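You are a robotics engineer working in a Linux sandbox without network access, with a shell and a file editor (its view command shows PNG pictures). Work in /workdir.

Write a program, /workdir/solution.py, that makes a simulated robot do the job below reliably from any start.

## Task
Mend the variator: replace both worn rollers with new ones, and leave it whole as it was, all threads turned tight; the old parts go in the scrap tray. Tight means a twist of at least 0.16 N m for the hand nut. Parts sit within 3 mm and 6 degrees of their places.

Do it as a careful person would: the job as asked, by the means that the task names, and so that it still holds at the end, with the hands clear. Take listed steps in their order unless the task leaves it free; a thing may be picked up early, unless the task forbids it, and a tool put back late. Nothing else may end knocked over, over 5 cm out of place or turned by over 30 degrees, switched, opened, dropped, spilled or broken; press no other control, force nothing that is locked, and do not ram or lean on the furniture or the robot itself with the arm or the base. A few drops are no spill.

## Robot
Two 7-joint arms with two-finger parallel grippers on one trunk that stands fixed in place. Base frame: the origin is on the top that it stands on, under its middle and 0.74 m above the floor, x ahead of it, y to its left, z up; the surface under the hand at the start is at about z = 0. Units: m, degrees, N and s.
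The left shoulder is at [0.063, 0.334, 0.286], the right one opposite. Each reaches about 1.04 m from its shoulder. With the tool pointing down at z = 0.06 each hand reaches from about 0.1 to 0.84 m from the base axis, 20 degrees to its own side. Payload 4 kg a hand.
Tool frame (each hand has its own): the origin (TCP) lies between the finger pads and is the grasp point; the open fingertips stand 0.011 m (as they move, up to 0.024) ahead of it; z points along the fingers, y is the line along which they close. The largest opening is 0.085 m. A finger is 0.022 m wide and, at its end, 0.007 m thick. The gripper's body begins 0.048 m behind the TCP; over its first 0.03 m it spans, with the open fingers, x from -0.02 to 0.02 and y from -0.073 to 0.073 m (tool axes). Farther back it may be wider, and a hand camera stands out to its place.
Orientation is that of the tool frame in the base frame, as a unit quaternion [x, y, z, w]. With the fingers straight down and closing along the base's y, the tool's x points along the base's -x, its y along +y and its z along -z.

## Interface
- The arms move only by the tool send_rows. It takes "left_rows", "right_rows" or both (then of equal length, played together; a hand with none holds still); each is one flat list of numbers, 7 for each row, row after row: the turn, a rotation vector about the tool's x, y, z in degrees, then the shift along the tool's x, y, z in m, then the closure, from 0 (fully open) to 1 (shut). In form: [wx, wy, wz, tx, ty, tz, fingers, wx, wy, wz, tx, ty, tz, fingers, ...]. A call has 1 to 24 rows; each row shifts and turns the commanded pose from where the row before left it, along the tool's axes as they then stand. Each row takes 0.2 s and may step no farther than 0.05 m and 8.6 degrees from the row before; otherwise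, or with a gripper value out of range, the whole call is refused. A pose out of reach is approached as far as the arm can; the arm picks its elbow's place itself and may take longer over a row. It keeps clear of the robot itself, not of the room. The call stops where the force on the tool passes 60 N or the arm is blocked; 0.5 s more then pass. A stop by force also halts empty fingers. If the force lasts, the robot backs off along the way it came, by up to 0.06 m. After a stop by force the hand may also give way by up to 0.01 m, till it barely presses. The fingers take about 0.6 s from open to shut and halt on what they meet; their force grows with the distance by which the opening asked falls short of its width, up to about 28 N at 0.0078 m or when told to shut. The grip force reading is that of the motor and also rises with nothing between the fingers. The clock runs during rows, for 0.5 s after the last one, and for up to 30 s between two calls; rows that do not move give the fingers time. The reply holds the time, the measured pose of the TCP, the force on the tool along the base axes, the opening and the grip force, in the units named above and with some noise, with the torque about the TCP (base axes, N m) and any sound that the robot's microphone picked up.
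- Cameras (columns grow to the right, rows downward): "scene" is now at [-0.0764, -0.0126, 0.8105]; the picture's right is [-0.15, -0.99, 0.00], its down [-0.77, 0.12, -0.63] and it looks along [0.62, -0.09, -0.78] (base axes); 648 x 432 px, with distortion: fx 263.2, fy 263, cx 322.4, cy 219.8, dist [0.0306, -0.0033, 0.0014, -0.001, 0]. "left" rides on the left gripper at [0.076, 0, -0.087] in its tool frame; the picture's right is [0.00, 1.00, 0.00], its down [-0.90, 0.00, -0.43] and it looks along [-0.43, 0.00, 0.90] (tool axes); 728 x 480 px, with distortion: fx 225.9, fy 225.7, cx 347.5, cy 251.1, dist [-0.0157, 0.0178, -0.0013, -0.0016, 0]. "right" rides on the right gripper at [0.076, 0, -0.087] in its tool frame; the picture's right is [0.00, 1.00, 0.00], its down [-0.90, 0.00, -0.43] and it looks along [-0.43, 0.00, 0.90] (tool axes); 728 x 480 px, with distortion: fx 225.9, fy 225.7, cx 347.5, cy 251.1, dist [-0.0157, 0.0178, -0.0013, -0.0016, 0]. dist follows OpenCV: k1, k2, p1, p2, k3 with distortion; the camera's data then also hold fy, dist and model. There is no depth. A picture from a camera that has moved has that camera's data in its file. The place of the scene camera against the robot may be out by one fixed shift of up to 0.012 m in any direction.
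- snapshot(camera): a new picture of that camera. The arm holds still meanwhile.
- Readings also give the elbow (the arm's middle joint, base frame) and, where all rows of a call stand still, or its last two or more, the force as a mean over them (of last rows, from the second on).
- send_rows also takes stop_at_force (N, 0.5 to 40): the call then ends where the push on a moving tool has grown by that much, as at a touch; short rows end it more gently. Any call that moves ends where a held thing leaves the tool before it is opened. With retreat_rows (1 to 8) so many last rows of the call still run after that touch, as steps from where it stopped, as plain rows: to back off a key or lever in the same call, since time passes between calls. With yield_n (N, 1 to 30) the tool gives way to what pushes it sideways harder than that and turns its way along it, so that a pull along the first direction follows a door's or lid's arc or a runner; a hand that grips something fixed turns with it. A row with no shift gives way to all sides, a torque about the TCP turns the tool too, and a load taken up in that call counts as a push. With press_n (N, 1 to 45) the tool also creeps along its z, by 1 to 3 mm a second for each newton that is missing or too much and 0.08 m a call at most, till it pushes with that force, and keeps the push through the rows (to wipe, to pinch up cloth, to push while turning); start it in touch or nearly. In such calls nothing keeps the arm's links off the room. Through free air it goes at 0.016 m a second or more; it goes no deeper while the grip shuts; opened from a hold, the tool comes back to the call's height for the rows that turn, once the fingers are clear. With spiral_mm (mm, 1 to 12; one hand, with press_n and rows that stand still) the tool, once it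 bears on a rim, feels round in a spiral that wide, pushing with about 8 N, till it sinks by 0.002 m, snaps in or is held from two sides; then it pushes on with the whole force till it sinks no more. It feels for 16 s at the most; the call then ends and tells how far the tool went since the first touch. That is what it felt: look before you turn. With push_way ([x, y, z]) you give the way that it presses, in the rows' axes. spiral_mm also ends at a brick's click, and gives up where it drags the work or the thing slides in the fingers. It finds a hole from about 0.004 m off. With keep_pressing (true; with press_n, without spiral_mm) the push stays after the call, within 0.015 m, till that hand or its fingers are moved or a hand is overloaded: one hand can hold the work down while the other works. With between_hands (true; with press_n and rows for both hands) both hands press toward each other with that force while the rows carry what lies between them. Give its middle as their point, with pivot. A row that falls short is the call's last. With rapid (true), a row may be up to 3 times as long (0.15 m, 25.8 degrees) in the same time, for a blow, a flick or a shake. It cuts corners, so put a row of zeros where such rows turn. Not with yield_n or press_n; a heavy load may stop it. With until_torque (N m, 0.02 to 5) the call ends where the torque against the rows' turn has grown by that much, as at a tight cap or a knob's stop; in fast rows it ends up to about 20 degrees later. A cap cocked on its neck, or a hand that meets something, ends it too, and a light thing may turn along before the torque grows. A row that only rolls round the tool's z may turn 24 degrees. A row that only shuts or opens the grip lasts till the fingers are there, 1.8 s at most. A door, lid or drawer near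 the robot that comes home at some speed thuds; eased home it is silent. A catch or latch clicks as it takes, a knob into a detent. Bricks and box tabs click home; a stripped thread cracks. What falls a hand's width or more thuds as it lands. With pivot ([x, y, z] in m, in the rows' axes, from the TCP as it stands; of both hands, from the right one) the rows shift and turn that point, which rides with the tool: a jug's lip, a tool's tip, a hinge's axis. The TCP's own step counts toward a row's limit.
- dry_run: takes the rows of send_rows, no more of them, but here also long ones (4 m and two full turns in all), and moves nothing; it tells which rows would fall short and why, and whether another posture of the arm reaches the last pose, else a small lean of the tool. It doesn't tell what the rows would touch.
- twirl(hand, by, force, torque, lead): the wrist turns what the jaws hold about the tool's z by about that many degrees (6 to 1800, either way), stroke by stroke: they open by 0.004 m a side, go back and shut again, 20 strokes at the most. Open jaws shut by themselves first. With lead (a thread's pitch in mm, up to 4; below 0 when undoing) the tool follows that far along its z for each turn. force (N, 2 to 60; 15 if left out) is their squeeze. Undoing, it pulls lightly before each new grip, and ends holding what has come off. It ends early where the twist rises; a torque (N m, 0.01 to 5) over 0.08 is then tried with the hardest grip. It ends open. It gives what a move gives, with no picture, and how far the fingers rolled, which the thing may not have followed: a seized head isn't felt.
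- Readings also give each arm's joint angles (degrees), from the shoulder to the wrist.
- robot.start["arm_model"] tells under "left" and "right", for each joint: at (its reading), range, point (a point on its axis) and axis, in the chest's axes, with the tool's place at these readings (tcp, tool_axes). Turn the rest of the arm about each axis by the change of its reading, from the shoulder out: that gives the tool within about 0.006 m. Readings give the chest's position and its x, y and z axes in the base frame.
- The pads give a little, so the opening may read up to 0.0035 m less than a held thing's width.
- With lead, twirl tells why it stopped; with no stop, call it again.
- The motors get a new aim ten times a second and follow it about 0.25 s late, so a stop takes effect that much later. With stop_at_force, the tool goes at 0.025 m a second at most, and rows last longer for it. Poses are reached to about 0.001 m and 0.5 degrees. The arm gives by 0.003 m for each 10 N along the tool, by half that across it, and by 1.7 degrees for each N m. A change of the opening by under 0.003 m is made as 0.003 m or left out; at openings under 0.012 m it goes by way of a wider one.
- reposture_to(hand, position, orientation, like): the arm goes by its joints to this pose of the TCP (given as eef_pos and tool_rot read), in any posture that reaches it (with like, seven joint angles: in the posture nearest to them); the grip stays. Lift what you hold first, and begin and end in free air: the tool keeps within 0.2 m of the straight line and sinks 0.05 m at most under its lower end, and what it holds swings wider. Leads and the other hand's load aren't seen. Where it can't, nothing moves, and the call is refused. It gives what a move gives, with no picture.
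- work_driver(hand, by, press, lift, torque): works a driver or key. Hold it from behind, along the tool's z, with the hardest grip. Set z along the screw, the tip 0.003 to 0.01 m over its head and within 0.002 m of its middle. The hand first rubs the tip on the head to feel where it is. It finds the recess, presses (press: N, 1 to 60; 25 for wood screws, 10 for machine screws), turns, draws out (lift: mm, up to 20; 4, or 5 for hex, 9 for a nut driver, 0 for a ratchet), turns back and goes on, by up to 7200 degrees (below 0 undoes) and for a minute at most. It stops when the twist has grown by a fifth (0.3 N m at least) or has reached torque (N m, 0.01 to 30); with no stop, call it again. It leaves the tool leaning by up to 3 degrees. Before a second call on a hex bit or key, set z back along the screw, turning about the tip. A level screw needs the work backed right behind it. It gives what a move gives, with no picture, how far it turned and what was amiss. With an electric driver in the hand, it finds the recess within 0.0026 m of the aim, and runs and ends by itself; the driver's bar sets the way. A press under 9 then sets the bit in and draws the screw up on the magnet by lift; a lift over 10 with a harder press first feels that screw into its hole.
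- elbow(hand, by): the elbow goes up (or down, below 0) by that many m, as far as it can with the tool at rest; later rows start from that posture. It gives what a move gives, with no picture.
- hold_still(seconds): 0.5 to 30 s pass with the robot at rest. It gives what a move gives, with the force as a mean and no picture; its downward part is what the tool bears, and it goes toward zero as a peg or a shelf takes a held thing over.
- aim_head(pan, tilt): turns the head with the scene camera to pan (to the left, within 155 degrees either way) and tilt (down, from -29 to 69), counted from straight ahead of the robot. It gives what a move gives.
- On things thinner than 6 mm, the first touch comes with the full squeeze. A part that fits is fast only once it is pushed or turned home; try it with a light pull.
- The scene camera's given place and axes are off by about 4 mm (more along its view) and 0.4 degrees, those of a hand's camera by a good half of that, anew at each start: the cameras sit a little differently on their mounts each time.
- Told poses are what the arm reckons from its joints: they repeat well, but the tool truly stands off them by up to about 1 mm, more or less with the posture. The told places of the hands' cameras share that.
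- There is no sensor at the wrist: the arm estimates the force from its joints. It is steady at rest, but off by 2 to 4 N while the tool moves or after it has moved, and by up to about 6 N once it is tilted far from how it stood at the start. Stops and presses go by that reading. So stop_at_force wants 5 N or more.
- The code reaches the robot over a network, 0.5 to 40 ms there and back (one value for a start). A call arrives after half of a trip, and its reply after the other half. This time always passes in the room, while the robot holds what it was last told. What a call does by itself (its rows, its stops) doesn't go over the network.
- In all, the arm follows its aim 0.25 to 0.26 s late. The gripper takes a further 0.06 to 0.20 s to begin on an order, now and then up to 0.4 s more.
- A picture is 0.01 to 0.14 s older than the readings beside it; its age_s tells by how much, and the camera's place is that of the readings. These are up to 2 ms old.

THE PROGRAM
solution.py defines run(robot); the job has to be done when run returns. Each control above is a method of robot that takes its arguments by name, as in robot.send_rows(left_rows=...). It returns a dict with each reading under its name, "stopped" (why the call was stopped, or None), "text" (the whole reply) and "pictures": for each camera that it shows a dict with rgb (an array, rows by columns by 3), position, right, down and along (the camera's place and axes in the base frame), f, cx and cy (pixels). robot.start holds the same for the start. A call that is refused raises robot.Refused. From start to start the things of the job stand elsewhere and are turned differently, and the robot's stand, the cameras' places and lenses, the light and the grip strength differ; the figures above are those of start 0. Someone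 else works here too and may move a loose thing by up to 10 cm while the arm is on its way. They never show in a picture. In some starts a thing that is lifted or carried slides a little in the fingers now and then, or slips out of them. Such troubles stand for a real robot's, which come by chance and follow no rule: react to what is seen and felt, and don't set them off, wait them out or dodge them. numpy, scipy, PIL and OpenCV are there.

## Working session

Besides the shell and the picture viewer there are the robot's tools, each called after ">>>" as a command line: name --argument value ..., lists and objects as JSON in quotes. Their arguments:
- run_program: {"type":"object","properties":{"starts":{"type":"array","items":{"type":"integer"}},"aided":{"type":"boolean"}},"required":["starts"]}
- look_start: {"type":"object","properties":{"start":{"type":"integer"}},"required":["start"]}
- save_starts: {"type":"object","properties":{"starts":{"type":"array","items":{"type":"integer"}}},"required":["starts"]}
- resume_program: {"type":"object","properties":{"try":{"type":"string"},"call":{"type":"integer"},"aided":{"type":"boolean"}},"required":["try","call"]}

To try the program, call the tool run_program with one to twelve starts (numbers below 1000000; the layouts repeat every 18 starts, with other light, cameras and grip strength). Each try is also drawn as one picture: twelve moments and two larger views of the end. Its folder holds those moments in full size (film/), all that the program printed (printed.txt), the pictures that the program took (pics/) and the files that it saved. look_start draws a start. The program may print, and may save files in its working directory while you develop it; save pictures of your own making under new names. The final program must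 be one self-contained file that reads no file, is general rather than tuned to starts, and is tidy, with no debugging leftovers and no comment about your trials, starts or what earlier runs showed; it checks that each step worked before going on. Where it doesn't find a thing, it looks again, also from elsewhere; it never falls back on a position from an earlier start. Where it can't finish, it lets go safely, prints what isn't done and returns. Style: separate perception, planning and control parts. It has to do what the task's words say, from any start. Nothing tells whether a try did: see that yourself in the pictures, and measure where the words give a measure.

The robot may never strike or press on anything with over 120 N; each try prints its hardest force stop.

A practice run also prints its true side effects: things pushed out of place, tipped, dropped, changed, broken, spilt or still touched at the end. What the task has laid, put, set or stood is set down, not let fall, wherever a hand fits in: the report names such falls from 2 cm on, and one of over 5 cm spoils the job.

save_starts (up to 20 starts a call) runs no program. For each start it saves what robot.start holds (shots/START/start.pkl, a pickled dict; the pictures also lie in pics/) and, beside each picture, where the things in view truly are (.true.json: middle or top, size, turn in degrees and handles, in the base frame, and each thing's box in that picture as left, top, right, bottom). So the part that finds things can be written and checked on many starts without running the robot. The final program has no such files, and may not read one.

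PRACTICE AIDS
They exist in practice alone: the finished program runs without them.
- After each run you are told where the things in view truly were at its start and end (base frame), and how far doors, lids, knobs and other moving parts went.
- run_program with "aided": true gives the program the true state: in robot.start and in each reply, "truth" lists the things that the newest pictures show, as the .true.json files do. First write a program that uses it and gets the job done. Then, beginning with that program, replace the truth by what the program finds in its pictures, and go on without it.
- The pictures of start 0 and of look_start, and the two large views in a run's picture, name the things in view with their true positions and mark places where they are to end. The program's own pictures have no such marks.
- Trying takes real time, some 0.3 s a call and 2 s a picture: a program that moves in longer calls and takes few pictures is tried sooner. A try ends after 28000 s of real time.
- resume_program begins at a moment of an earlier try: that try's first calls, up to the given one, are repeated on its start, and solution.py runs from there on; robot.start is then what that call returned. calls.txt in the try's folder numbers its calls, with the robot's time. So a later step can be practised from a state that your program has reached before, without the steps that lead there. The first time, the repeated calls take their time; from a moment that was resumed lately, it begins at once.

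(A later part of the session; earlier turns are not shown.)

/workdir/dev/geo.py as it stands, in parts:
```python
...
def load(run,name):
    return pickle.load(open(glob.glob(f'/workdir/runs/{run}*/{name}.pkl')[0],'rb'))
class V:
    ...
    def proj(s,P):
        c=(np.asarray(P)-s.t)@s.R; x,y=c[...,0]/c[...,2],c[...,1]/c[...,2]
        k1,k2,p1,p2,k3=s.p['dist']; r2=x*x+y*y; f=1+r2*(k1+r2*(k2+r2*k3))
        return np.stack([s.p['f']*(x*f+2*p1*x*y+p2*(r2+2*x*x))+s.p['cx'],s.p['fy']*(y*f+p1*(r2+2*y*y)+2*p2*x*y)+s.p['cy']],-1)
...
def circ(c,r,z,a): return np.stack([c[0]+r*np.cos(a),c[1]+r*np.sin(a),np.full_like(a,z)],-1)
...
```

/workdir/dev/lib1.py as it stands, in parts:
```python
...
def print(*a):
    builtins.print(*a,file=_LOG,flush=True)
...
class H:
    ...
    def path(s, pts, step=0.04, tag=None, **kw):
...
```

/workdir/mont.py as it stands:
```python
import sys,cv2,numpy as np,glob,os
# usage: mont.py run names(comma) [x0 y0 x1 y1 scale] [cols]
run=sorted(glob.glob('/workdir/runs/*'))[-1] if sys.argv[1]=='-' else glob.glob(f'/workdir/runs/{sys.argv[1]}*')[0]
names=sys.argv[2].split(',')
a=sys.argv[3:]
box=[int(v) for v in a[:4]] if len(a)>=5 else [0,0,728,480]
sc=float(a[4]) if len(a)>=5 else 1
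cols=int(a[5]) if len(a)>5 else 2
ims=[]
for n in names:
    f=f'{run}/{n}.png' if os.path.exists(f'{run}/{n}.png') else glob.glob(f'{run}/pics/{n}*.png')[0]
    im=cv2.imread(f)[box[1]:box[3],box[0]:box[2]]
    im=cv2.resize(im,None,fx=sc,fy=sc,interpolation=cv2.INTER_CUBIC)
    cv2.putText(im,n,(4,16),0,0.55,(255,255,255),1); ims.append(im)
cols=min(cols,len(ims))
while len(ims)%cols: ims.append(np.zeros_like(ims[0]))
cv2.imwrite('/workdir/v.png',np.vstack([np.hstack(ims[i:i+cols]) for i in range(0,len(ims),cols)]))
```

```bash
cd /workdir && python mont.py 007 r0,r1,r2,p0 0 0 728 480 1 2 && cp v.png v1.png && python mont.py 008 o60,g60,t60,n 0 0 728 480 1 2 && ls runs/008_start0 runs/007_start0 && cat shots/0/*.true.json 2>/dev/null | head -c 1500; ls shots/0 shots/0/pics 2>/dev/null; ls pics | head
```

```text
runs/007_start0:
calls.txt
film
film.png
log.txt
n0.pkl
n0.png
p0.pkl
p0.png
p1.pkl
p1.png
p2.pkl
p2.png
pics
printed.txt
r0.pkl
r0.png
r1.pkl
r1.png
r2.pkl
r2.png
r3.pkl
r3.png
r4.pkl
r4.png
solution.py

runs/008_start0:
calls.txt
done.pkl
done.png
film
film.png
g-120.pkl
g-120.png
g60.pkl
g60.png
l-120.pkl
l-120.png
l60.pkl
l60.png
log.txt
n.pkl
n.png
ng.pkl
ng.png
np.pkl
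np.png
o-120.pkl
o-120.png
o60.pkl
o60.png
pics
printed.txt
solution.py
t-120.pkl
t-120.png
t60.pkl
t60.png
shots/0:
pics
start.pkl

shots/0/pics:
000_left.json
000_left.png
000_left.true.json
000_right.json
000_right.png
000_right.true.json
000_scene.json
000_scene.png
000_scene.true.json
```

View /workdir/v1.png

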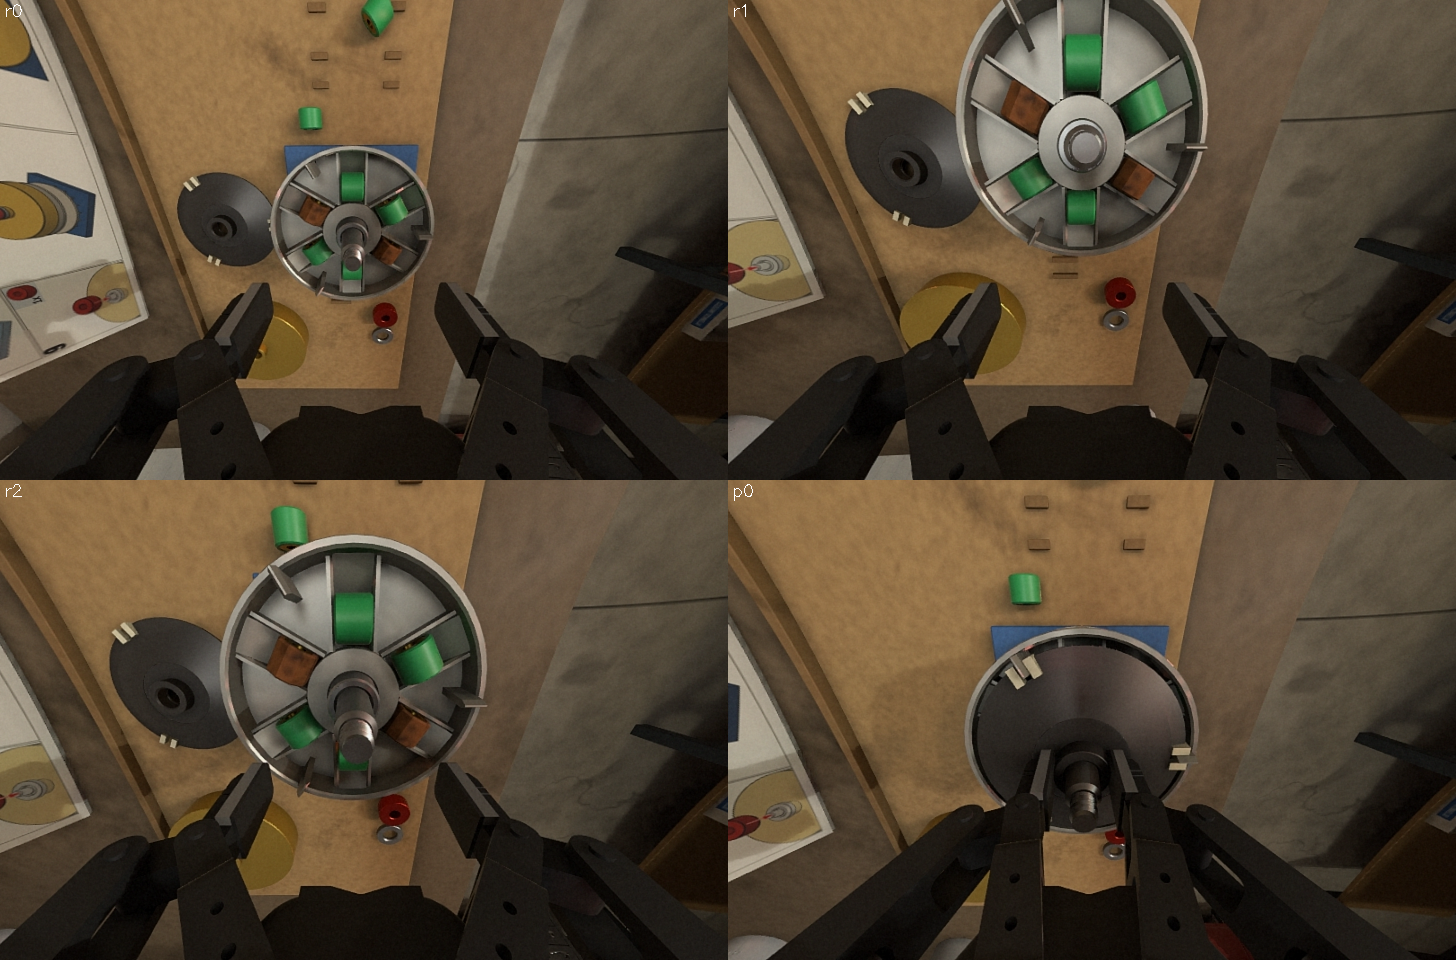

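View /workdir/v.png

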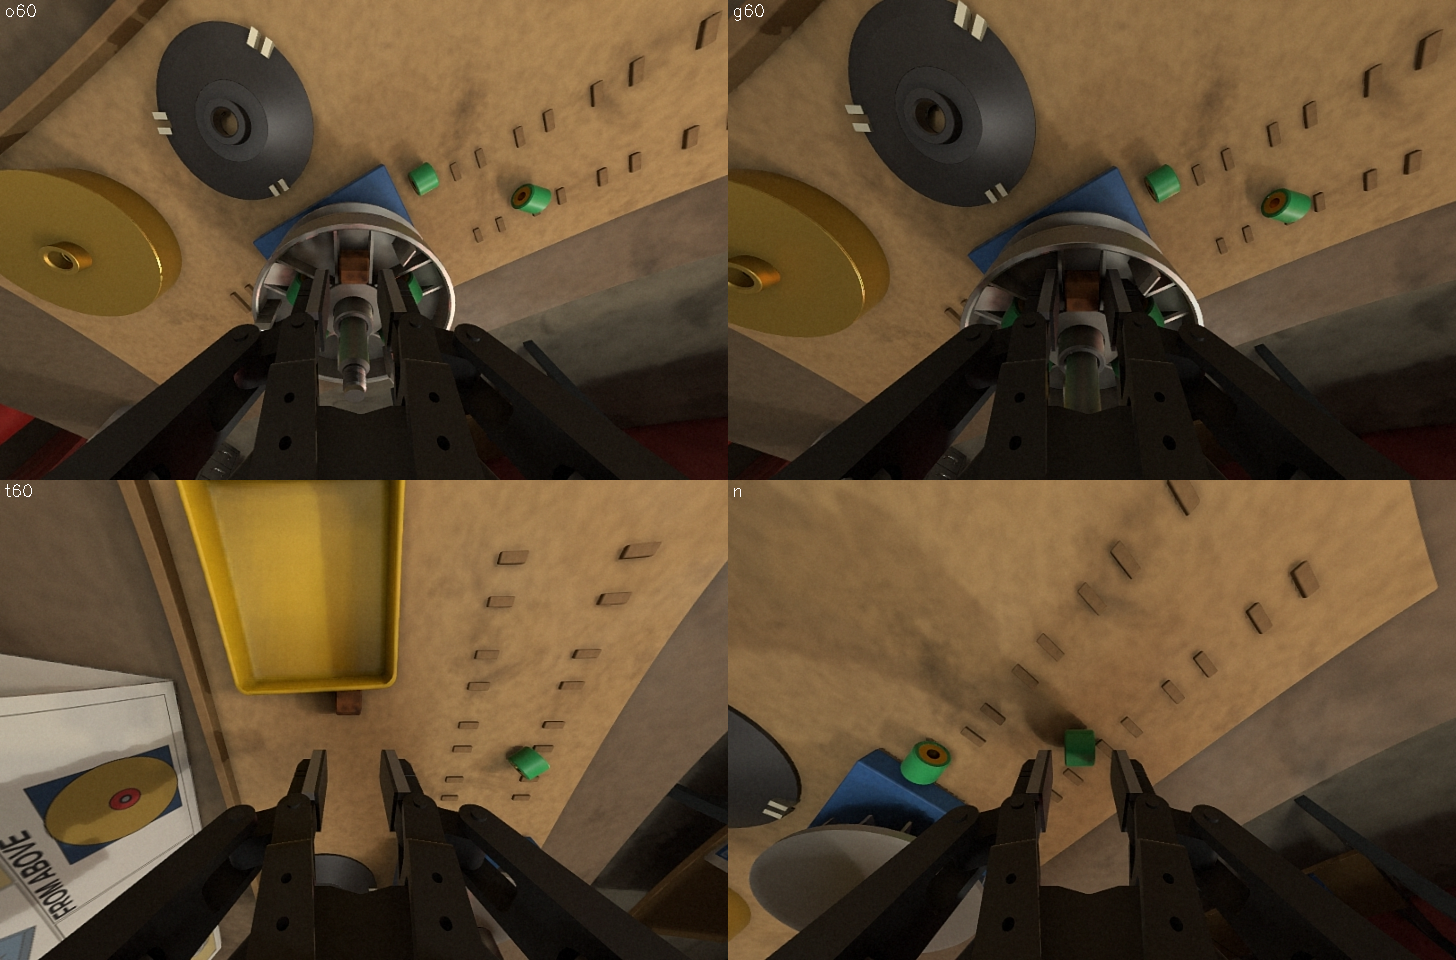

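View /workdir/m_scene0.png

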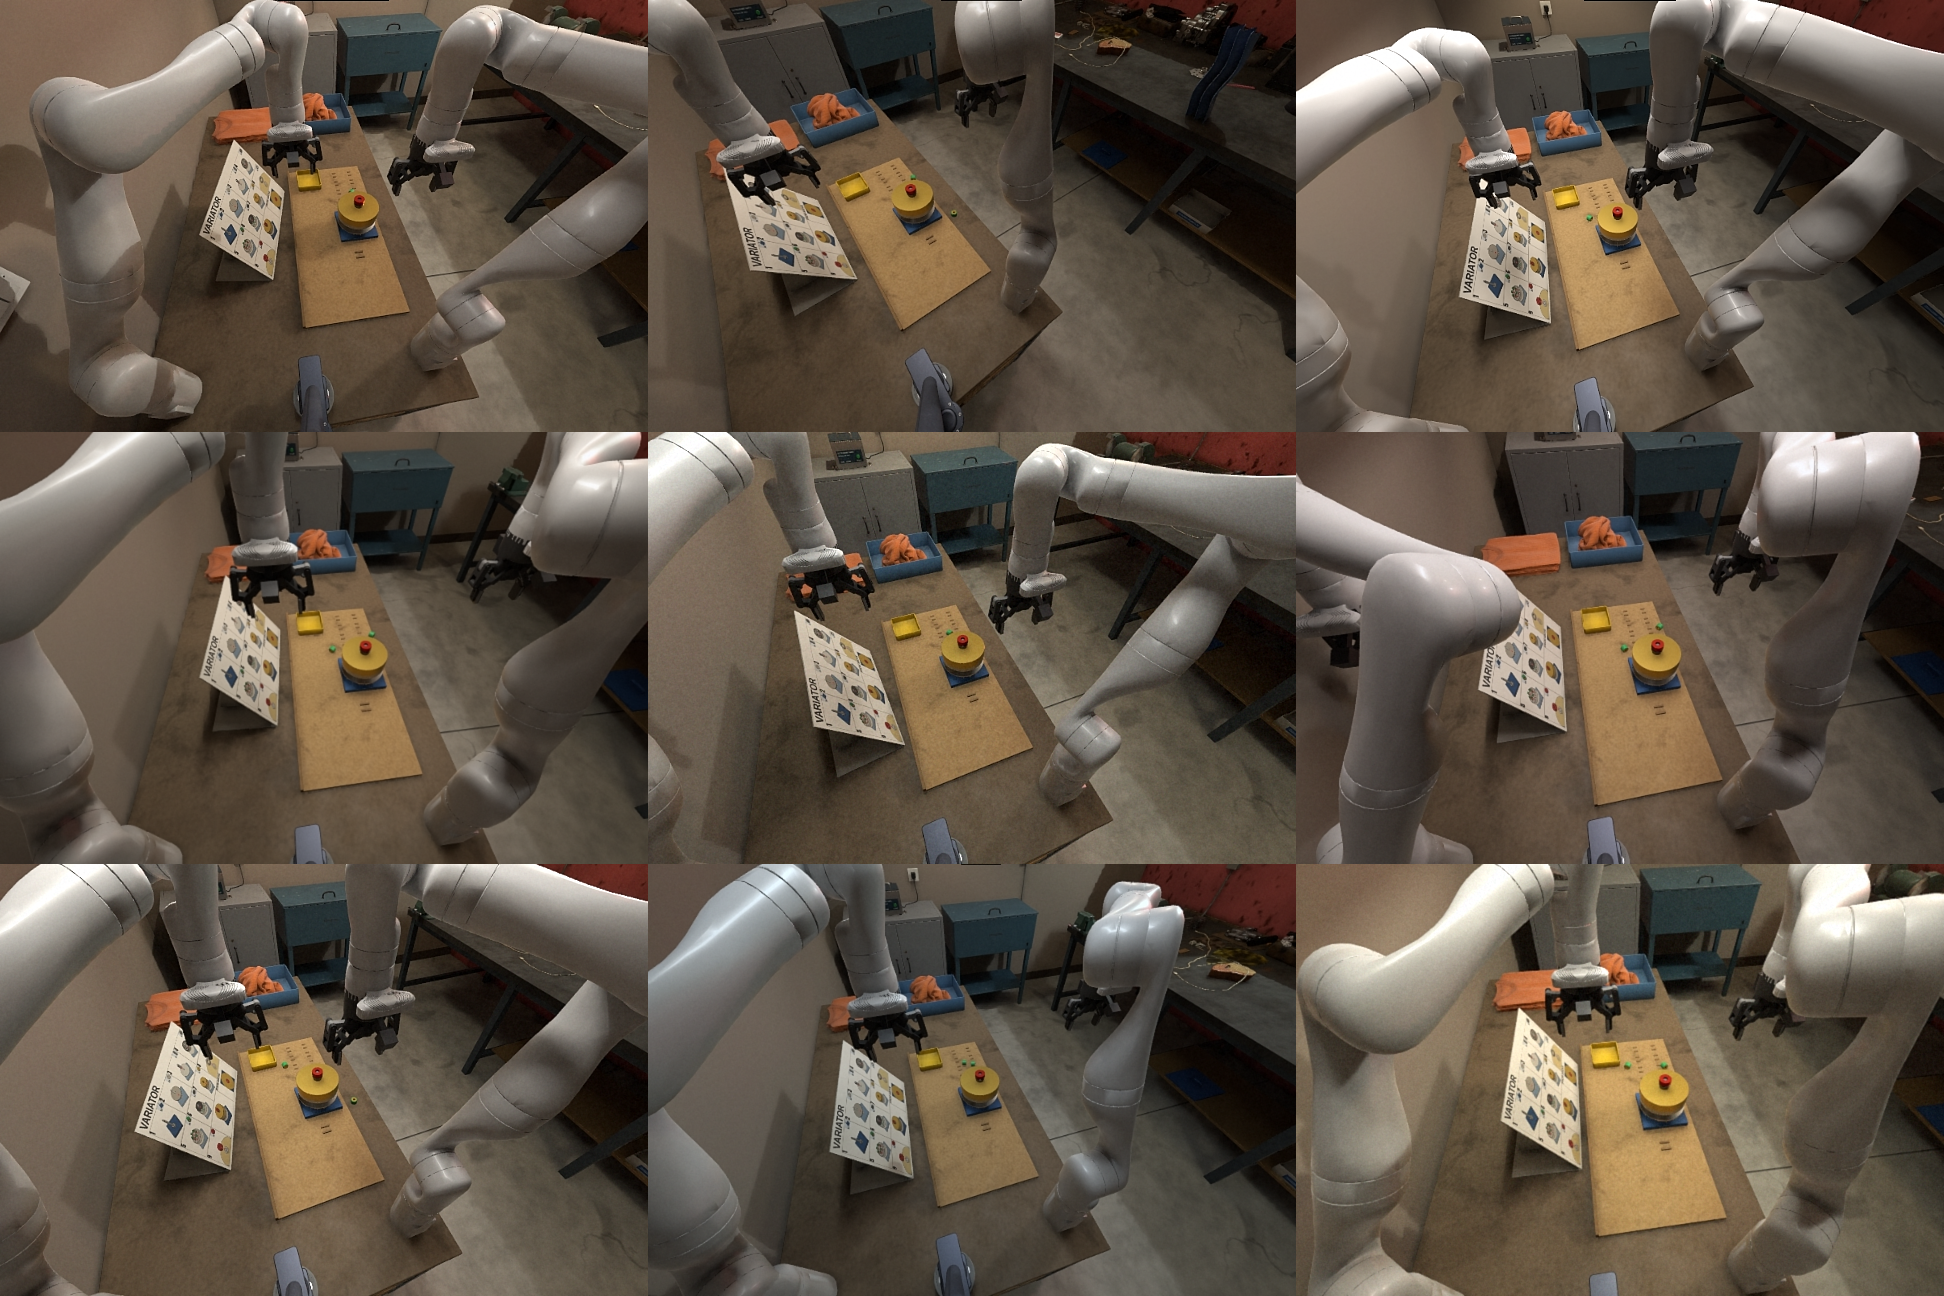

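```bash
cd /workdir && cat > dev/m2.py <<'E'
import cv2,glob,numpy as np,sys
items=[s.split(':') for s in sys.argv[1].split(',')]
x0,y0,x1,y1=[int(v) for v in sys.argv[2:6]]; sc=float(sys.argv[6]); cols=int(sys.argv[7])
ims=[]
for r,n in items:
    f=(glob.glob(f'/workdir/runs/{r}*/{n}.png')+glob.glob(f'/workdir/runs/{r}*/pics/{n}*.png'))[0]
    im=cv2.resize(cv2.imread(f)[y0:y1,x0:x1],None,fx=sc,fy=sc,interpolation=cv2.INTER_CUBIC)
    cv2.putText(im,r+':'+n,(4,16),0,0.55,(255,255,255),1); ims.append(im)
while len(ims)%cols: ims.append(np.zeros_like(ims[0]))
cv2.imwrite('/workdir/v.png',np.vstack([np.hstack(ims[i:i+cols]) for i in range(0,len(ims),cols)]))
E
python dev/m2.py 005:f0,005:g,005:h,006:w0,006:w1,006:w2,006:c0,006:c2,006:c3,006:r0,007:p1,008:ng 210 130 490 420 1.5 4; cat runs/008_start0/log.txt | cut -c1-170 | head -40
```

```text
291.8 over p [ 539.3 -196.   139.9] e [ 0.   0.7 -0.1] [ 0.1  0.5 -0.1] F [ 0.5 -1.2  1.1] Tz 0.11 g 27.2 j3,7 -16 36  
    T fan pulley [0.52, -0.23, 0.053] yaw 0.0 tilt 0
    T pulley boss [0.52, -0.23, 0.088] yaw 0.0 tilt 0
    T sliding pulley [0.52, -0.23, 0.089] yaw 0.0 tilt 0
    T variator roller [0.559, -0.23, 0.093] yaw 0.0 tilt 7
    T variator roller [0.69, -0.253, 0.02] yaw 44.0 tilt 11
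    T variator roller [0.501, -0.198, 0.093] yaw 120.0 tilt 4
    T variator roller [0.614, -0.189, 0.02] yaw -89.0 tilt 11
    T variator roller [0.539, -0.264, 0.093] yaw -60.0 tilt 7
    T ramp plate [0.5, -0.075, 0.021] yaw 0.0 tilt 0
    T dust cover [0.31, -0.089, 0.029] yaw 0.0 tilt 0
    T clamp washer [0.31, -0.281, 0.012] yaw 0.0 tilt 0
    T hand nut [0.359, -0.28, 0.018] yaw -169.0 tilt 0
    T worn roller [0.539, -0.198, 0.093] yaw 60.0 tilt 4
    T variator stand [0.52, -0.23, 0.082] yaw 0.0 tilt 0
293.7 touch p [ 538.9 -196.4  109.8] e [-0.3  0.3 -0.2] [ 0.1  0.5 -0.1] F [-0.2 -0.2  1.2] Tz -0.02 g 26.8 j3,7 -15 35  
294.4 up p [ 538.9 -196.5  111.9] e [-0.3  0.2  0.1] [ 0.1  0.5 -0.1] F [-0.6 -0.4 -0.5] Tz 0.0 g 27.2 j3,7 -15 35  
295.3 grip p [ 539.1 -196.6  111.9] e [-0.1  0.1  0.1] [ 0.1  0.5 -0.1] F [-0.2 -0.4 -0.5] Tz 0.05 g 24.9 j3,7 -15 35  
296.8 lift p [ 540.1 -196.2  189.7] e [ 0.9  0.5 -0.3] [0.2 0.3 0. ] F [-0.6 -0.9 -7.1] Tz 0.24 g 24.9 j3,7 -16 37  
    T sliding pulley [0.521, -0.229, 0.16] yaw 0.0 tilt 10
    T variator roller [0.558, -0.23, 0.167] yaw 0.0 tilt 9
    T variator roller [0.502, -0.198, 0.168] yaw 121.0 tilt 12
    T variator roller [0.54, -0.263, 0.16] yaw -58.0 tilt 16
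    T worn roller [0.539, -0.198, 0.171] yaw 60.0 tilt 15
    T worn roller [0.501, -0.263, 0.157] yaw -120.0 tilt 14
300.5 tray p [ 724.8 -104.4   98.6] e [-0.2  0.6 -1.4] [-0.2  0.2 -0.1] F [-2.2 -0.6  0.9] Tz 0.05 g 18.1 j3,7 1 -18  
301.7 tray2 p [ 756.5 -102.3   62.4] e [ 1.5  2.7 17.4] [ 0.5 -0.5  0.1] F [-9.3 -0.6 20.3] Tz 0.15 g 18.1 j3,7 1 -18  
 -0.6, 20.3]
right_torque: [0.2, -0.2, 0.15]
right_finger_gap: 0.0181
right_grip_force: 27.5
right_joint angles: [17.9, 82.4, 1.3, 2.1, -1.6, 95.0, -17.8]
right_elbow: [0.458, -0.2068, 0.3418]
right joints allow a turn about the tool's z of: [150.0, -190.0]
chest position: [0.0, -0.0, 0.2859]
chest axes: [[1.0, 0.0, 0.0005], [0.0, 1.0, -0.0001], [-0.0005, 0.0001, 1.0]]
head pan, tilt: [-8.6, 50.8]
303.1 rel p [ 756.4 -102.3   62.3] e [-0.1  0.  -0.1] [0. 0. 0.] F [-1.5  0.5  0.7] Tz 0.16 g 30.0 j3,7 1 -18  
    T fan pulley [0.521, -0.227, 0.053] yaw -1.0 tilt 0
    T pulley boss [0.521, -0.227, 0.088] yaw -8.0 tilt 0
```

View /workdir/v.png

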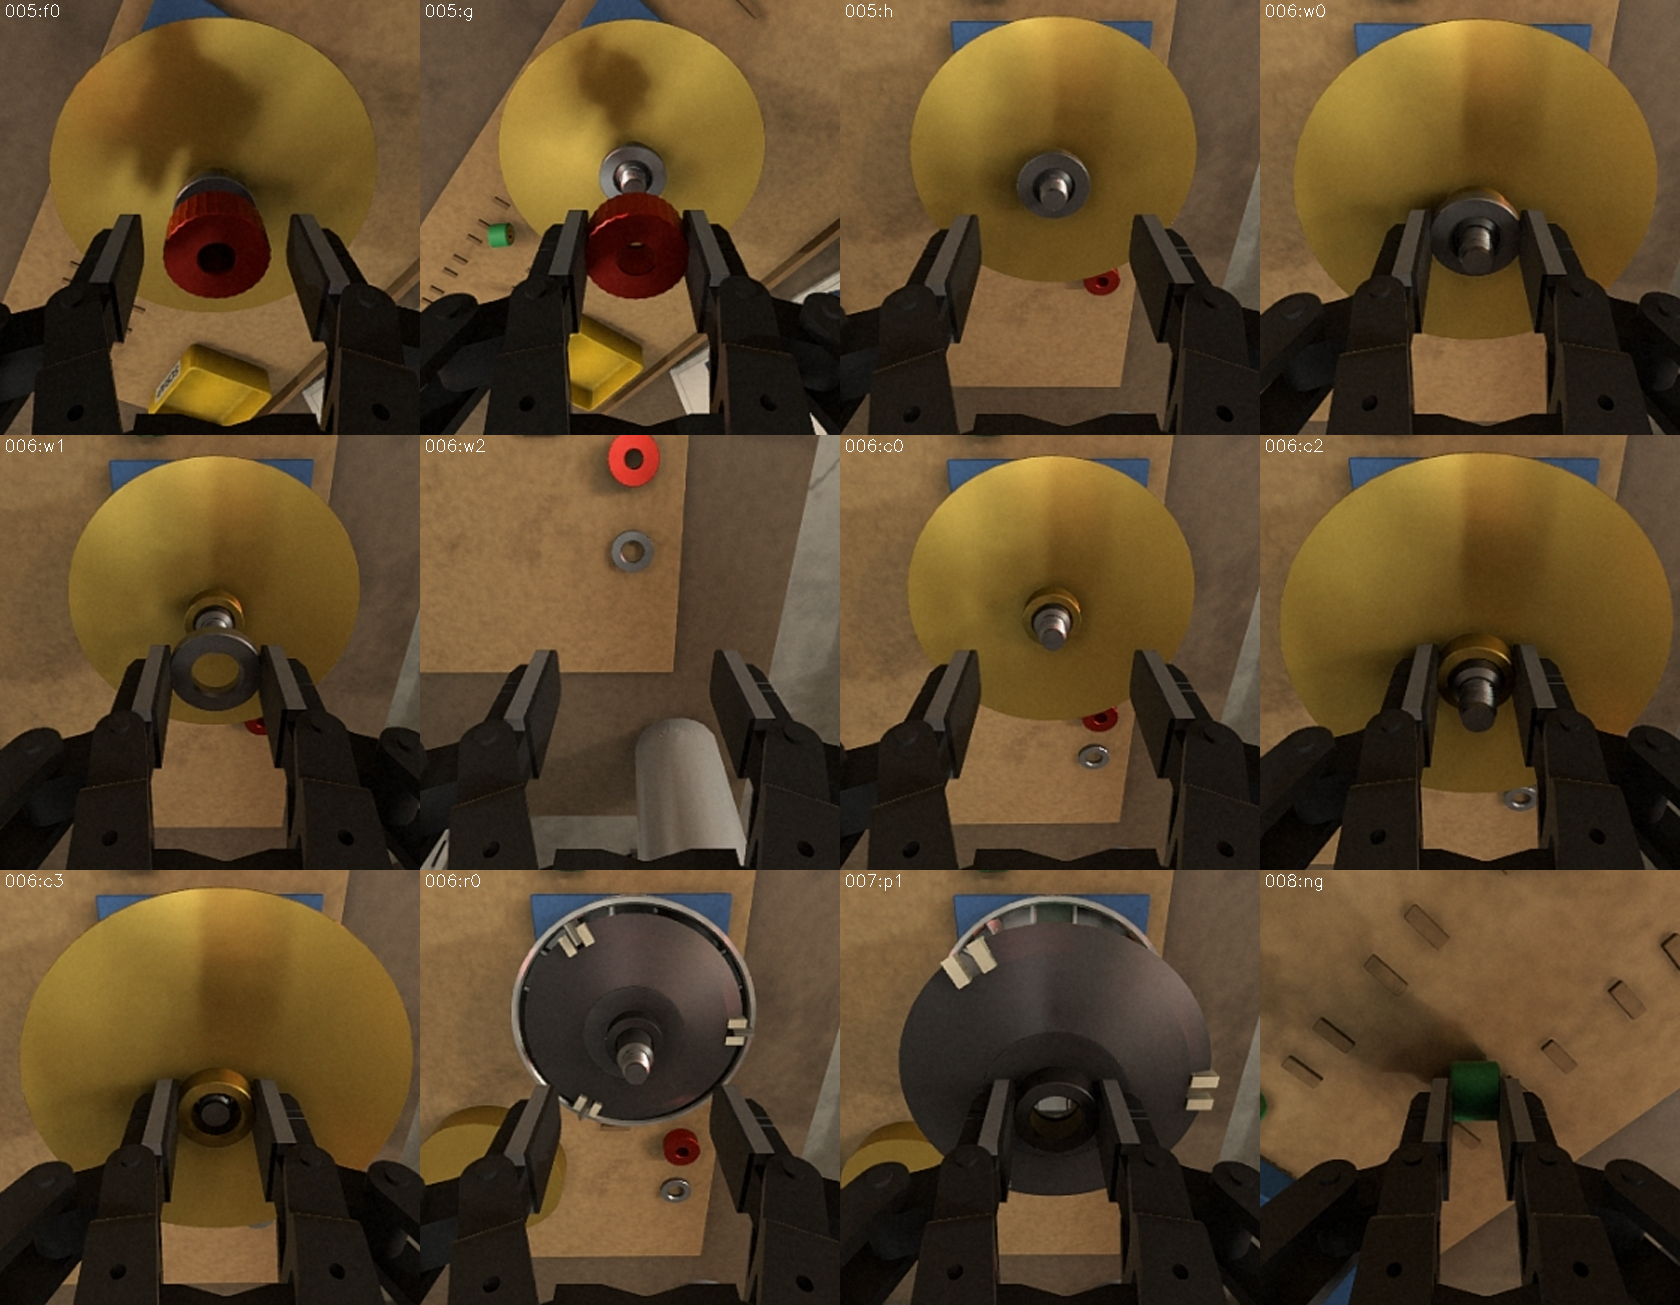

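```bash
cd /workdir && python - <<'E'
import json,pickle,numpy as np,cv2,sys
sys.path.insert(0,'dev')
from geo import *
print(open('shots/0/pics/000_left.true.json').read()[:700])
s=pickle.load(open('shots/0/start.pkl','rb')); print(s.keys()); print({k:(v if k!='rgb' else v.shape) for k,v in s['pictures']['right'].items()})
print(s['arm_model']['right'])
for k in range(18):
    s=pickle.load(open(f'shots/{k}/start.pkl','rb'))
    C=np.array([0.47 if k in(5,13) else 0.52,-0.23])
    out=[]
    for cam in ['right']:
        v=V({'pic':s['pictures'][cam]})
        def col(P):
            uv=v.proj(np.array(P,float)).astype(np.float32).reshape(1,-1,2)
            return np.median(cv2.remap(v.rgb,uv[...,0],uv[...,1],cv2.INTER_LINEAR)[0],0)
        a=np.linspace(0,6.28,40)
        for c in [col(circ(C+[-0.05,0.16],0.04,0.009,a)),col(circ(C,0.05,0.127,a)),col(circ(C,0.012,0.161,a)),col(circ(C+[0.27,0.15],0.02,0.013,a))]:
            out.append(f'{c[0]:3.0f} {c[1]/max(c[0],1):.2f} {c[2]/max(c[0],1):.2f}')
    print(k,' | '.join(out),s['right_eef_pos'],s['left_eef_pos'])
E
```

```text
{"time_s": 0.0, "things": [{"name": "fan pulley", "centre": [0.52, -0.23, 0.053], "size": [0.14, 0.14, 0.027], "yaw": 0.0, "tilt": 0, "foot_top_z": [0.039, 0.066], "box": [211, 185, 273, 248]}, {"name": "sliding pulley", "centre": [0.52, -0.23, 0.089], "size": [0.14, 0.14, 0.046], "yaw": 0.0, "tilt": 0, "foot_top_z": [0.066, 0.112], "box": [215, 188, 268, 247]}, {"name": "variator roller", "centre": [0.691, -0.253, 0.02], "size": [0.023, 0.018, 0.023], "yaw": 44.0, "tilt": 11, "foot_top_z": [0.007, 0.034], "box": [240, 284, 253, 297]}, {"name": "variator roller", "centre": [0.614, -0.189, 0.02], "size": [0.023, 0.018, 0.023], "yaw": -89.0, "tilt": 11, "foot_top_z": [0.007, 0.034], "box": [26
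dict_keys(['stopped', 'text', 'clock', 'left_eef_pos', 'left_tool_rot', 'left_ft_force', 'left_torque', 'left_finger_gap', 'left_grip_force', 'left_joint angles', 'left_elbow', 'right_eef_pos', 'right_tool_rot', 'right_ft_force', 'right_torque', 'right_finger_gap', 'right_grip_force', 'right_joint angles', 'right_elbow', 'chest position', 'chest axes', 'head pan, tilt', 'pictures', 'arm_model'])
{'position': array([ 0.269, -0.302,  0.454]), 'right': array([-0.   ,  1.   , -0.001]), 'down': array([0.903, 0.001, 0.429]), 'along': array([ 0.429, -0.001, -0.903]), 'f': 225.9, 'cx': 347.5, 'cy': 251.1, 'fy': 225.7, 'dist': array([-0.016,  0.018, -0.001, -0.002,  0.   ]), 'model': 'radial', 'age_s': 0.024, 'rgb': (480, 728, 3)}
{'at': [106.74, -31.02, 62.91, 100.47, 27.41, 94.31, 134.64], 'range': [[-175.0, 175.0], [-126.0, 126.0], [-175.0, 175.0], [2.0, 145.0], [-175.0, 175.0], [-117.0, 117.0], [-175.0, 175.0]], 'point': [[0.06, -0.33, -0.1283], [0.0651, -0.3285, 0.0], [0.1025, -0.4304, 0.1803], [0.1295, -0.5305, 0.3635], [0.2714, -0.3788, 0.3821], [0.3455, -0.3035, 0.39], [0.3454, -0.3034, 0.2226]], 'axis': [[0.0, 0.0, 1.0], [-0.9576, -0.2881, 0.0], [-0.1485, 0.4935, -0.857], [-0.6559, 0.5994, 0.4589], [-0.7008, -0.7094, -0.075], [-0.7114, 0.7028, -0.0002], [0.0, 0.0003, 1.0]], 'slides': [False, False, False, False, False, False, False], 'tcp': [0.3454, -0.3035, 0.0805], 'tool_axes': [[-1.0, 0.0002, 0.0], [0.0002, 1.0, -0.0003], [0.0, -0.0003, -1.0]]}
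0 122 0.77 0.48 | 156 0.79 0.34 | 143 0.30 0.19 | 192 0.78 0.17 [0.3452, -0.3035, 0.3662] [0.4595, -0.0182, 0.3635]
1 166 0.79 0.48 | 180 0.81 0.33 | 162 0.24 0.15 | 218 0.78 0.17 [0.4373, -0.4529, 0.3847] [0.4571, 0.048, 0.3729]
2 178 0.83 0.54 | 214 0.85 0.38 | 205 0.43 0.27 | 235 0.83 0.25 [0.2852, -0.2453, 0.4266] [0.4558, 0.0615, 0.3641]
3 161 0.80 0.51 | 166 0.83 0.34 | 146 0.31 0.19 | 216 0.81 0.22 [0.4107, -0.4736, 0.4036] [0.3759, 0.0175, 0.4479]
4 132 0.77 0.47 | 148 0.80 0.33 | 136 0.26 0.16 | 176 0.78 0.17 [0.3394, -0.3106, 0.3565] [0.4564, 0.0569, 0.419]
5 168 0.77 0.46 | 195 0.80 0.33 | 190 0.24 0.16 | 211 0.77 0.18 [0.4531, -0.3996, 0.3481] [0.3741, 0.3349, 0.3487]
6 169 0.78 0.49 | 207 0.80 0.35 | 195 0.30 0.19 | 232 0.78 0.22 [0.2874, -0.242, 0.4364] [0.3759, -0.0064, 0.4469]
7 132 0.77 0.48 | 132 0.78 0.32 | 109 0.21 0.14 | 187 0.79 0.19 [0.4633, -0.5367, 0.3471] [0.3755, 0.0184, 0.4474]
8 138 0.82 0.51 | 169 0.84 0.36 | 152 0.27 0.17 |  40 0.89 0.70 [0.4435, -0.4018, 0.3691] [0.4596, -0.016, 0.4114]
9 180 0.77 0.47 | 230 0.80 0.33 | 226 0.29 0.17 | 242 0.78 0.19 [0.3449, -0.3044, 0.41] [0.3759, -0.0134, 0.4471]
10 204 0.82 0.53 | 246 0.89 0.44 | 236 0.33 0.25 | 242 0.88 0.32 [0.3275, -0.3223, 0.4377] [0.4596, -0.0068, 0.3821]
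11 140 0.79 0.52 | 152 0.82 0.37 |  29 0.83 0.69 |  18 1.00 0.86 [0.388, -0.3802, 0.3383] [0.4571, 0.0503, 0.3706]
12 190 0.79 0.51 | 216 0.81 0.35 | 211 0.26 0.18 | 238 0.84 0.28 [0.3455, -0.3031, 0.3519] [0.4569, 0.0518, 0.3823]
13 183 0.77 0.46 | 211 0.79 0.32 | 187 0.30 0.19 | 239 0.77 0.20 [0.3872, -0.4554, 0.4432] [0.3739, 0.3354, 0.3902]
14 174 0.82 0.53 | 183 0.84 0.36 | 165 0.51 0.26 |  20 0.85 0.60 [0.4255, -0.4338, 0.3551] [0.3765, -0.0086, 0.4421]
15 160 0.77 0.49 | 165 0.79 0.33 | 146 0.23 0.15 | 219 0.77 0.19 [0.4386, -0.4835, 0.3875] [0.4571, 0.0552, 0.4021]
16 175 0.76 0.48 | 204 0.78 0.33 | 180 0.27 0.18 |  28 0.86 0.68 [0.3673, -0.4008, 0.4223] [0.4586, 0.0328, 0.3965]
17 164 0.84 0.53 | 170 0.84 0.37 | 164 0.25 0.18 |  19 0.89 0.63 [0.4222, -0.3975, 0.3409] [0.5436, 0.0145, 0.3442]
```

View /workdir/m_right0.png

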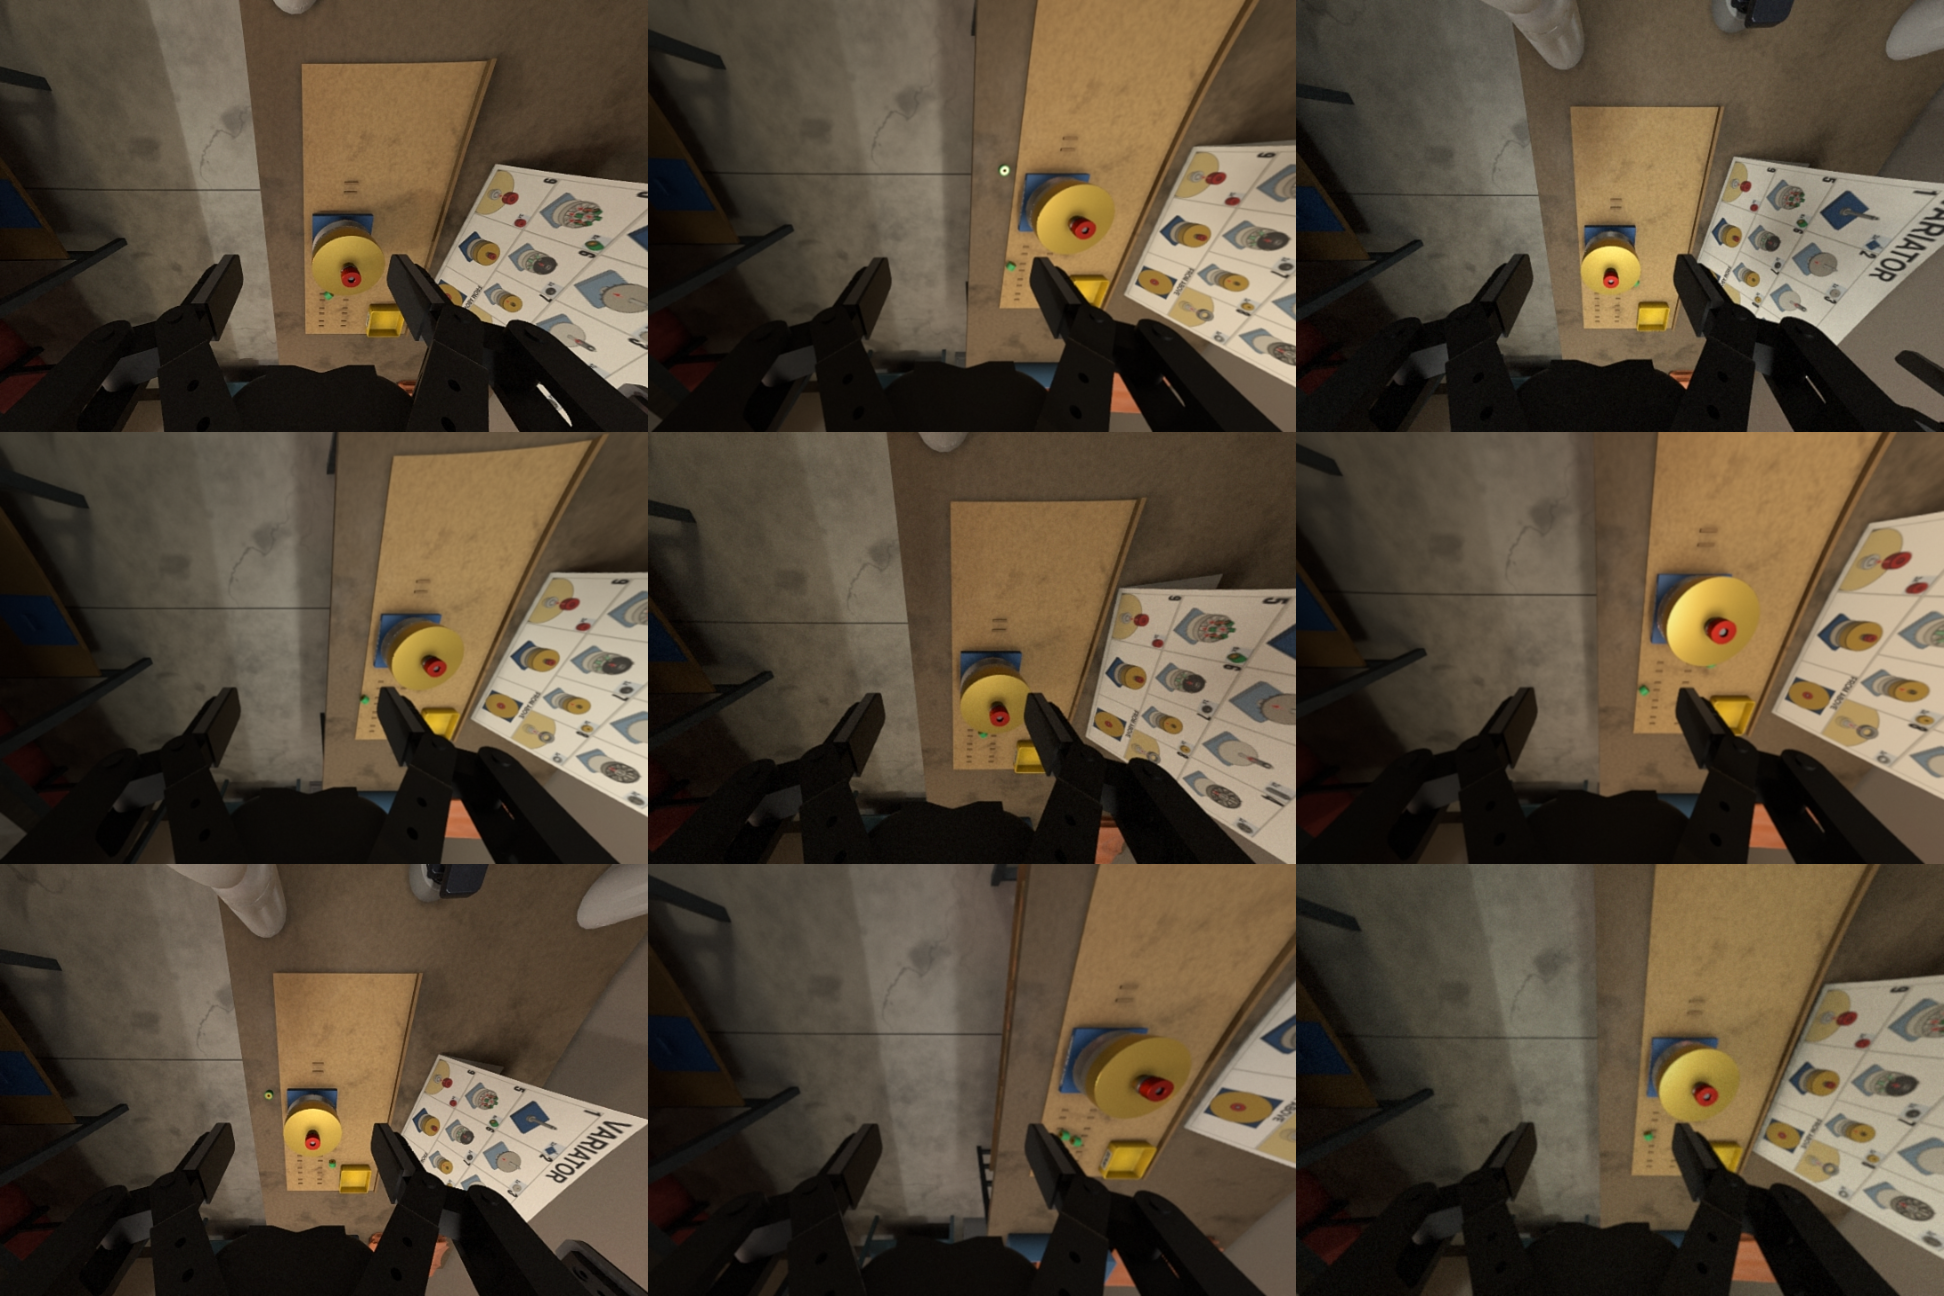

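```bash
cd /workdir && cut -c1-190 runs/010_start0/log.txt | grep -v "^    T" | tail -48; python - <<'E'
import json
for k in (0,1,5,7):
    for t in json.load(open(f'/workdir/shots/{k}/pics/000_scene.true.json'))['things']:
        if any(w in t['name'] for w in ('leaf','stand','board')): print(k,{a:b for a,b in t.items() if a!='box'})
E
```

```text
9.2 rep p [ 520.5 -230.4  249.7] e [ 0.5 -0.4 -0.3] [ 0.  -0.1  0.3] F [0.2 0.9 0.5] Tz 0.15 g 85.1 j3,7 1 1  
10.3 at p [ 519.1 -228.8  167.9] e [-0.1  0.2  0.4] [ 0.  -0.1 -0.2] F [-0.9  1.6  0. ] Tz 0.19 g 45.2 j3,7 1 0  
14.7 gripped yaw -168.07 cmd -168.0 T 0.253 [0.25 0.25 0.26 0.25] ['left_mean force', 'right_mean force']
18.8 undo yaw -165.64 cmd -165.0 T 0.025 [0.01 0.01 0.02 0.06] ['left_mean force', 'right_mean force']
23.6 undo yaw -107.98 cmd -108.0 T 0.135 [0.13 0.13 0.15 0.13] ['left_mean force', 'right_mean force']
28.2 do yaw -147.84 cmd -148.0 T 0.357 [0.36 0.35 0.36 0.36] ['left_mean force', 'right_mean force']
32.1 do yaw -153.65 cmd -154.0 T 0.477 [0.48 0.48 0.48 0.47] ['left_mean force', 'right_mean force']
36.1 do yaw -159.61 cmd -160.0 T 0.35 [0.38 0.39 0.32 0.31] ['left_mean force', 'right_mean force']
40.0 do yaw -165.64 cmd -166.0 T 0.45 [0.46 0.48 0.44 0.42] ['left_mean force', 'right_mean force']
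44.0 do yaw -170.94 cmd -172.0 T 0.68 [0.69 0.7  0.69 0.64] ['left_mean force', 'right_mean force']
48.0 do yaw -177.14 cmd -178.0 T 0.518 [0.53 0.53 0.53 0.48] ['left_mean force', 'right_mean force']
50.7 undo yaw -118.25 cmd -118.0 T 0.155 [0.16 0.15] ['left_mean force', 'right_mean force']
    stopped in row 9 (right hand): the torque grew by the amount asked; the commanded pose is now the measured one []
57.5 until yaw -159.96 cmd -159.96 T 0.146 [0.14 0.17 0.13 0.15 0.14] ['left_mean force', 'right_mean force']
62.7 open yaw -159.96 cmd -159.96 T 0.28 [0.28 0.28 0.28 0.27 0.29] ['left_mean force', 'right_mean force']
    stopped in row 8 (right hand): the torque grew by the amount asked; the commanded pose is now the measured one []
72.6 untilfast yaw -160.77 cmd -160.89 T -0.046 [-0.08 -0.08 -0.04 -0.07  0.04] ['left_mean force', 'right_mean force']
75.5 open yaw -160.3 cmd -160.89 T 0.173 [0.16 0.19 0.17] ['left_mean force', 'right_mean force']
{'stopped': None, 'text': 'right hand would fall short: row 2 (row 2: joint 4 at its end (1 is at the shoulder); short by 0.277 m and 0.0 degrees; no clear posture reaches the last pose from
0 {'name': 'variator leaflet', 'centre': [0.563, 0.157, 0.133], 'size': [0.42, 0.193, 0.265], 'yaw': -9.0, 'tilt': 0, 'foot_top_z': [0.0, 0.265]}
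0 {'name': 'variator board', 'centre': [0.52, -0.155, 0.011], 'size': [0.7, 0.33, 0.021], 'yaw': 0.0, 'tilt': 0, 'foot_top_z': [0.0, 0.021]}
0 {'name': 'variator stand', 'centre': [0.52, -0.23, 0.082], 'size': [0.14, 0.14, 0.146], 'yaw': 0.0, 'tilt': 0, 'foot_top_z': [0.009, 0.155]}
1 {'name': 'variator leaflet', 'centre': [0.607, 0.155, 0.133], 'size': [0.42, 0.193, 0.265], 'yaw': 1.0, 'tilt': 0, 'foot_top_z': [0.0, 0.265]}
1 {'name': 'variator board', 'centre': [0.52, -0.155, 0.011], 'size': [0.7, 0.33, 0.021], 'yaw': 0.0, 'tilt': 0, 'foot_top_z': [0.0, 0.021]}
1 {'name': 'variator stand', 'centre': [0.52, -0.23, 0.082], 'size': [0.14, 0.14, 0.146], 'yaw': 0.0, 'tilt': 0, 'foot_top_z': [0.009, 0.155]}
5 {'name': 'variator stand', 'centre': [0.47, -0.23, 0.082], 'size': [0.14, 0.14, 0.146], 'yaw': 0.0, 'tilt': 0, 'foot_top_z': [0.009, 0.155]}
5 {'name': 'variator leaflet', 'centre': [0.538, 0.154, 0.133], 'size': [0.42, 0.193, 0.265], 'yaw': -1.0, 'tilt': 0, 'foot_top_z': [0.0, 0.265]}
5 {'name': 'variator board', 'centre': [0.47, -0.155, 0.011], 'size': [0.7, 0.33, 0.021], 'yaw': 0.0, 'tilt': 0, 'foot_top_z': [0.0, 0.021]}
7 {'name': 'variator leaflet', 'centre': [0.492, 0.154, 0.133], 'size': [0.42, 0.193, 0.265], 'yaw': -2.0, 'tilt': 0, 'foot_top_z': [0.0, 0.265]}
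7 {'name': 'variator stand', 'centre': [0.52, -0.23, 0.082], 'size': [0.14, 0.14, 0.146], 'yaw': 0.0, 'tilt': 0, 'foot_top_z': [0.009, 0.155]}
```

```bash
cd /workdir && cat dev/e8.py | head -50; grep -i "reach" -r runs/008_start0/log.txt | cut -c1-400 | head -3; python - <<'E'
import pickle
s=pickle.load(open('/workdir/shots/0/start.pkl','rb')); print(s['text'][:300])
E
```

```text
def run(robot):
    L=H(robot,'left'); L.go([0.48,0.15,0.42],0)
    R = H(robot, 'right'); C=np.array([0.5192,-0.229,0]); Z=lambda z:C+[0,0,z]
    R.take(robot.reposture_to(hand='right', position=[0.52,-0.23,0.25], orientation=list(down(-168).as_quat()), like=[12,26,0,89,0,65,0])); R.cp=np.array([0.52,-0.23,0.25]); R.cR=down(-168); R.log('rep')
    R.grip=clos(0.045)
    R.path([(Z(0.2),-168),(Z(0.1675),-168)],tag='at')
    def tq(tag,n=5,pic=False):
        t=[R.T[2]]
        for i in range(n):
            rep=robot.dry_run(right_rows=[0]*6+[R.grip]) if False else robot.aim_head(pan=-8.6,tilt=50.8) if False else robot.hold_still(seconds=0.5)
            R.take(rep); t.append(R.T[2])
        x=R.R.apply([0,1,0])
        print(f"{R.rep['clock']:.1f}",tag,'yaw',round(math.degrees(math.atan2(-x[0],x[1]))%-360,2),'cmd',round(R.yaw(),2),'T',round(float(np.mean(t)),3),np.round(t,2), [k for k in R.rep if 'mean' in k])
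        if pic: snapt(R,'x')
    def roll(deg,per,**kw):
        n=math.ceil(abs(deg)/per); rep=R.send([[0,0,deg/n,0,0,0.002*deg/360/n,R.grip]]*n,**kw)
        if rep['stopped'] or 'sound' in rep['text'] or 'heard' in rep['text']: print('   ',rep['stopped'],[l for l in rep['text'].split('\n') if 'sound' in l or 'heard' in l])
    R.set(0); tq('gripped',3)
    roll(-3,1); tq('undo',3,True)
    roll(-57,10); tq('undo',3,True)
    roll(40,8); tq('do',3)
    for k in range(5):
        roll(6,3); tq('do',3,True)
    roll(-60,10); tq('undo',1,True)
    roll(120,5,until_torque=0.3); tq('until',4,True)
    R.set(0.045); tq('open',4)
    R.set(0); roll(-90,14); 
    roll(180,14,until_torque=0.3); tq('untilfast',4,True)
    R.set(0.045); tq('open',2,True)
    print(robot.dry_run(right_rows=[0,0,0,0,0,0.01,0,0,0,0,-0.6,0,0,0]))
right hand out of reach, approached as far as the arm can: row 2 (row 2: joint 4 at its end (1 is at the shoulder); short by 0.012 m and 0.0 degrees)
clock: 0.0
left_eef_pos: [0.4595, -0.0182, 0.3635]
left_tool_rot: [0.0, 1.0, 0.0, 0.0]
left_ft_force: [0.0, 0.0, 0.0]
left_torque: [0.0, 0.0, 0.0]
left_finger_gap: 0.0851
left_grip_force: 0.1
left_joint angles: [36.3, 31.5, -9.6, 53.9, 5.0, 95.0, 135.9]
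left_elbow: [0.24, 0.2052, 0.645]
right_eef_po
```

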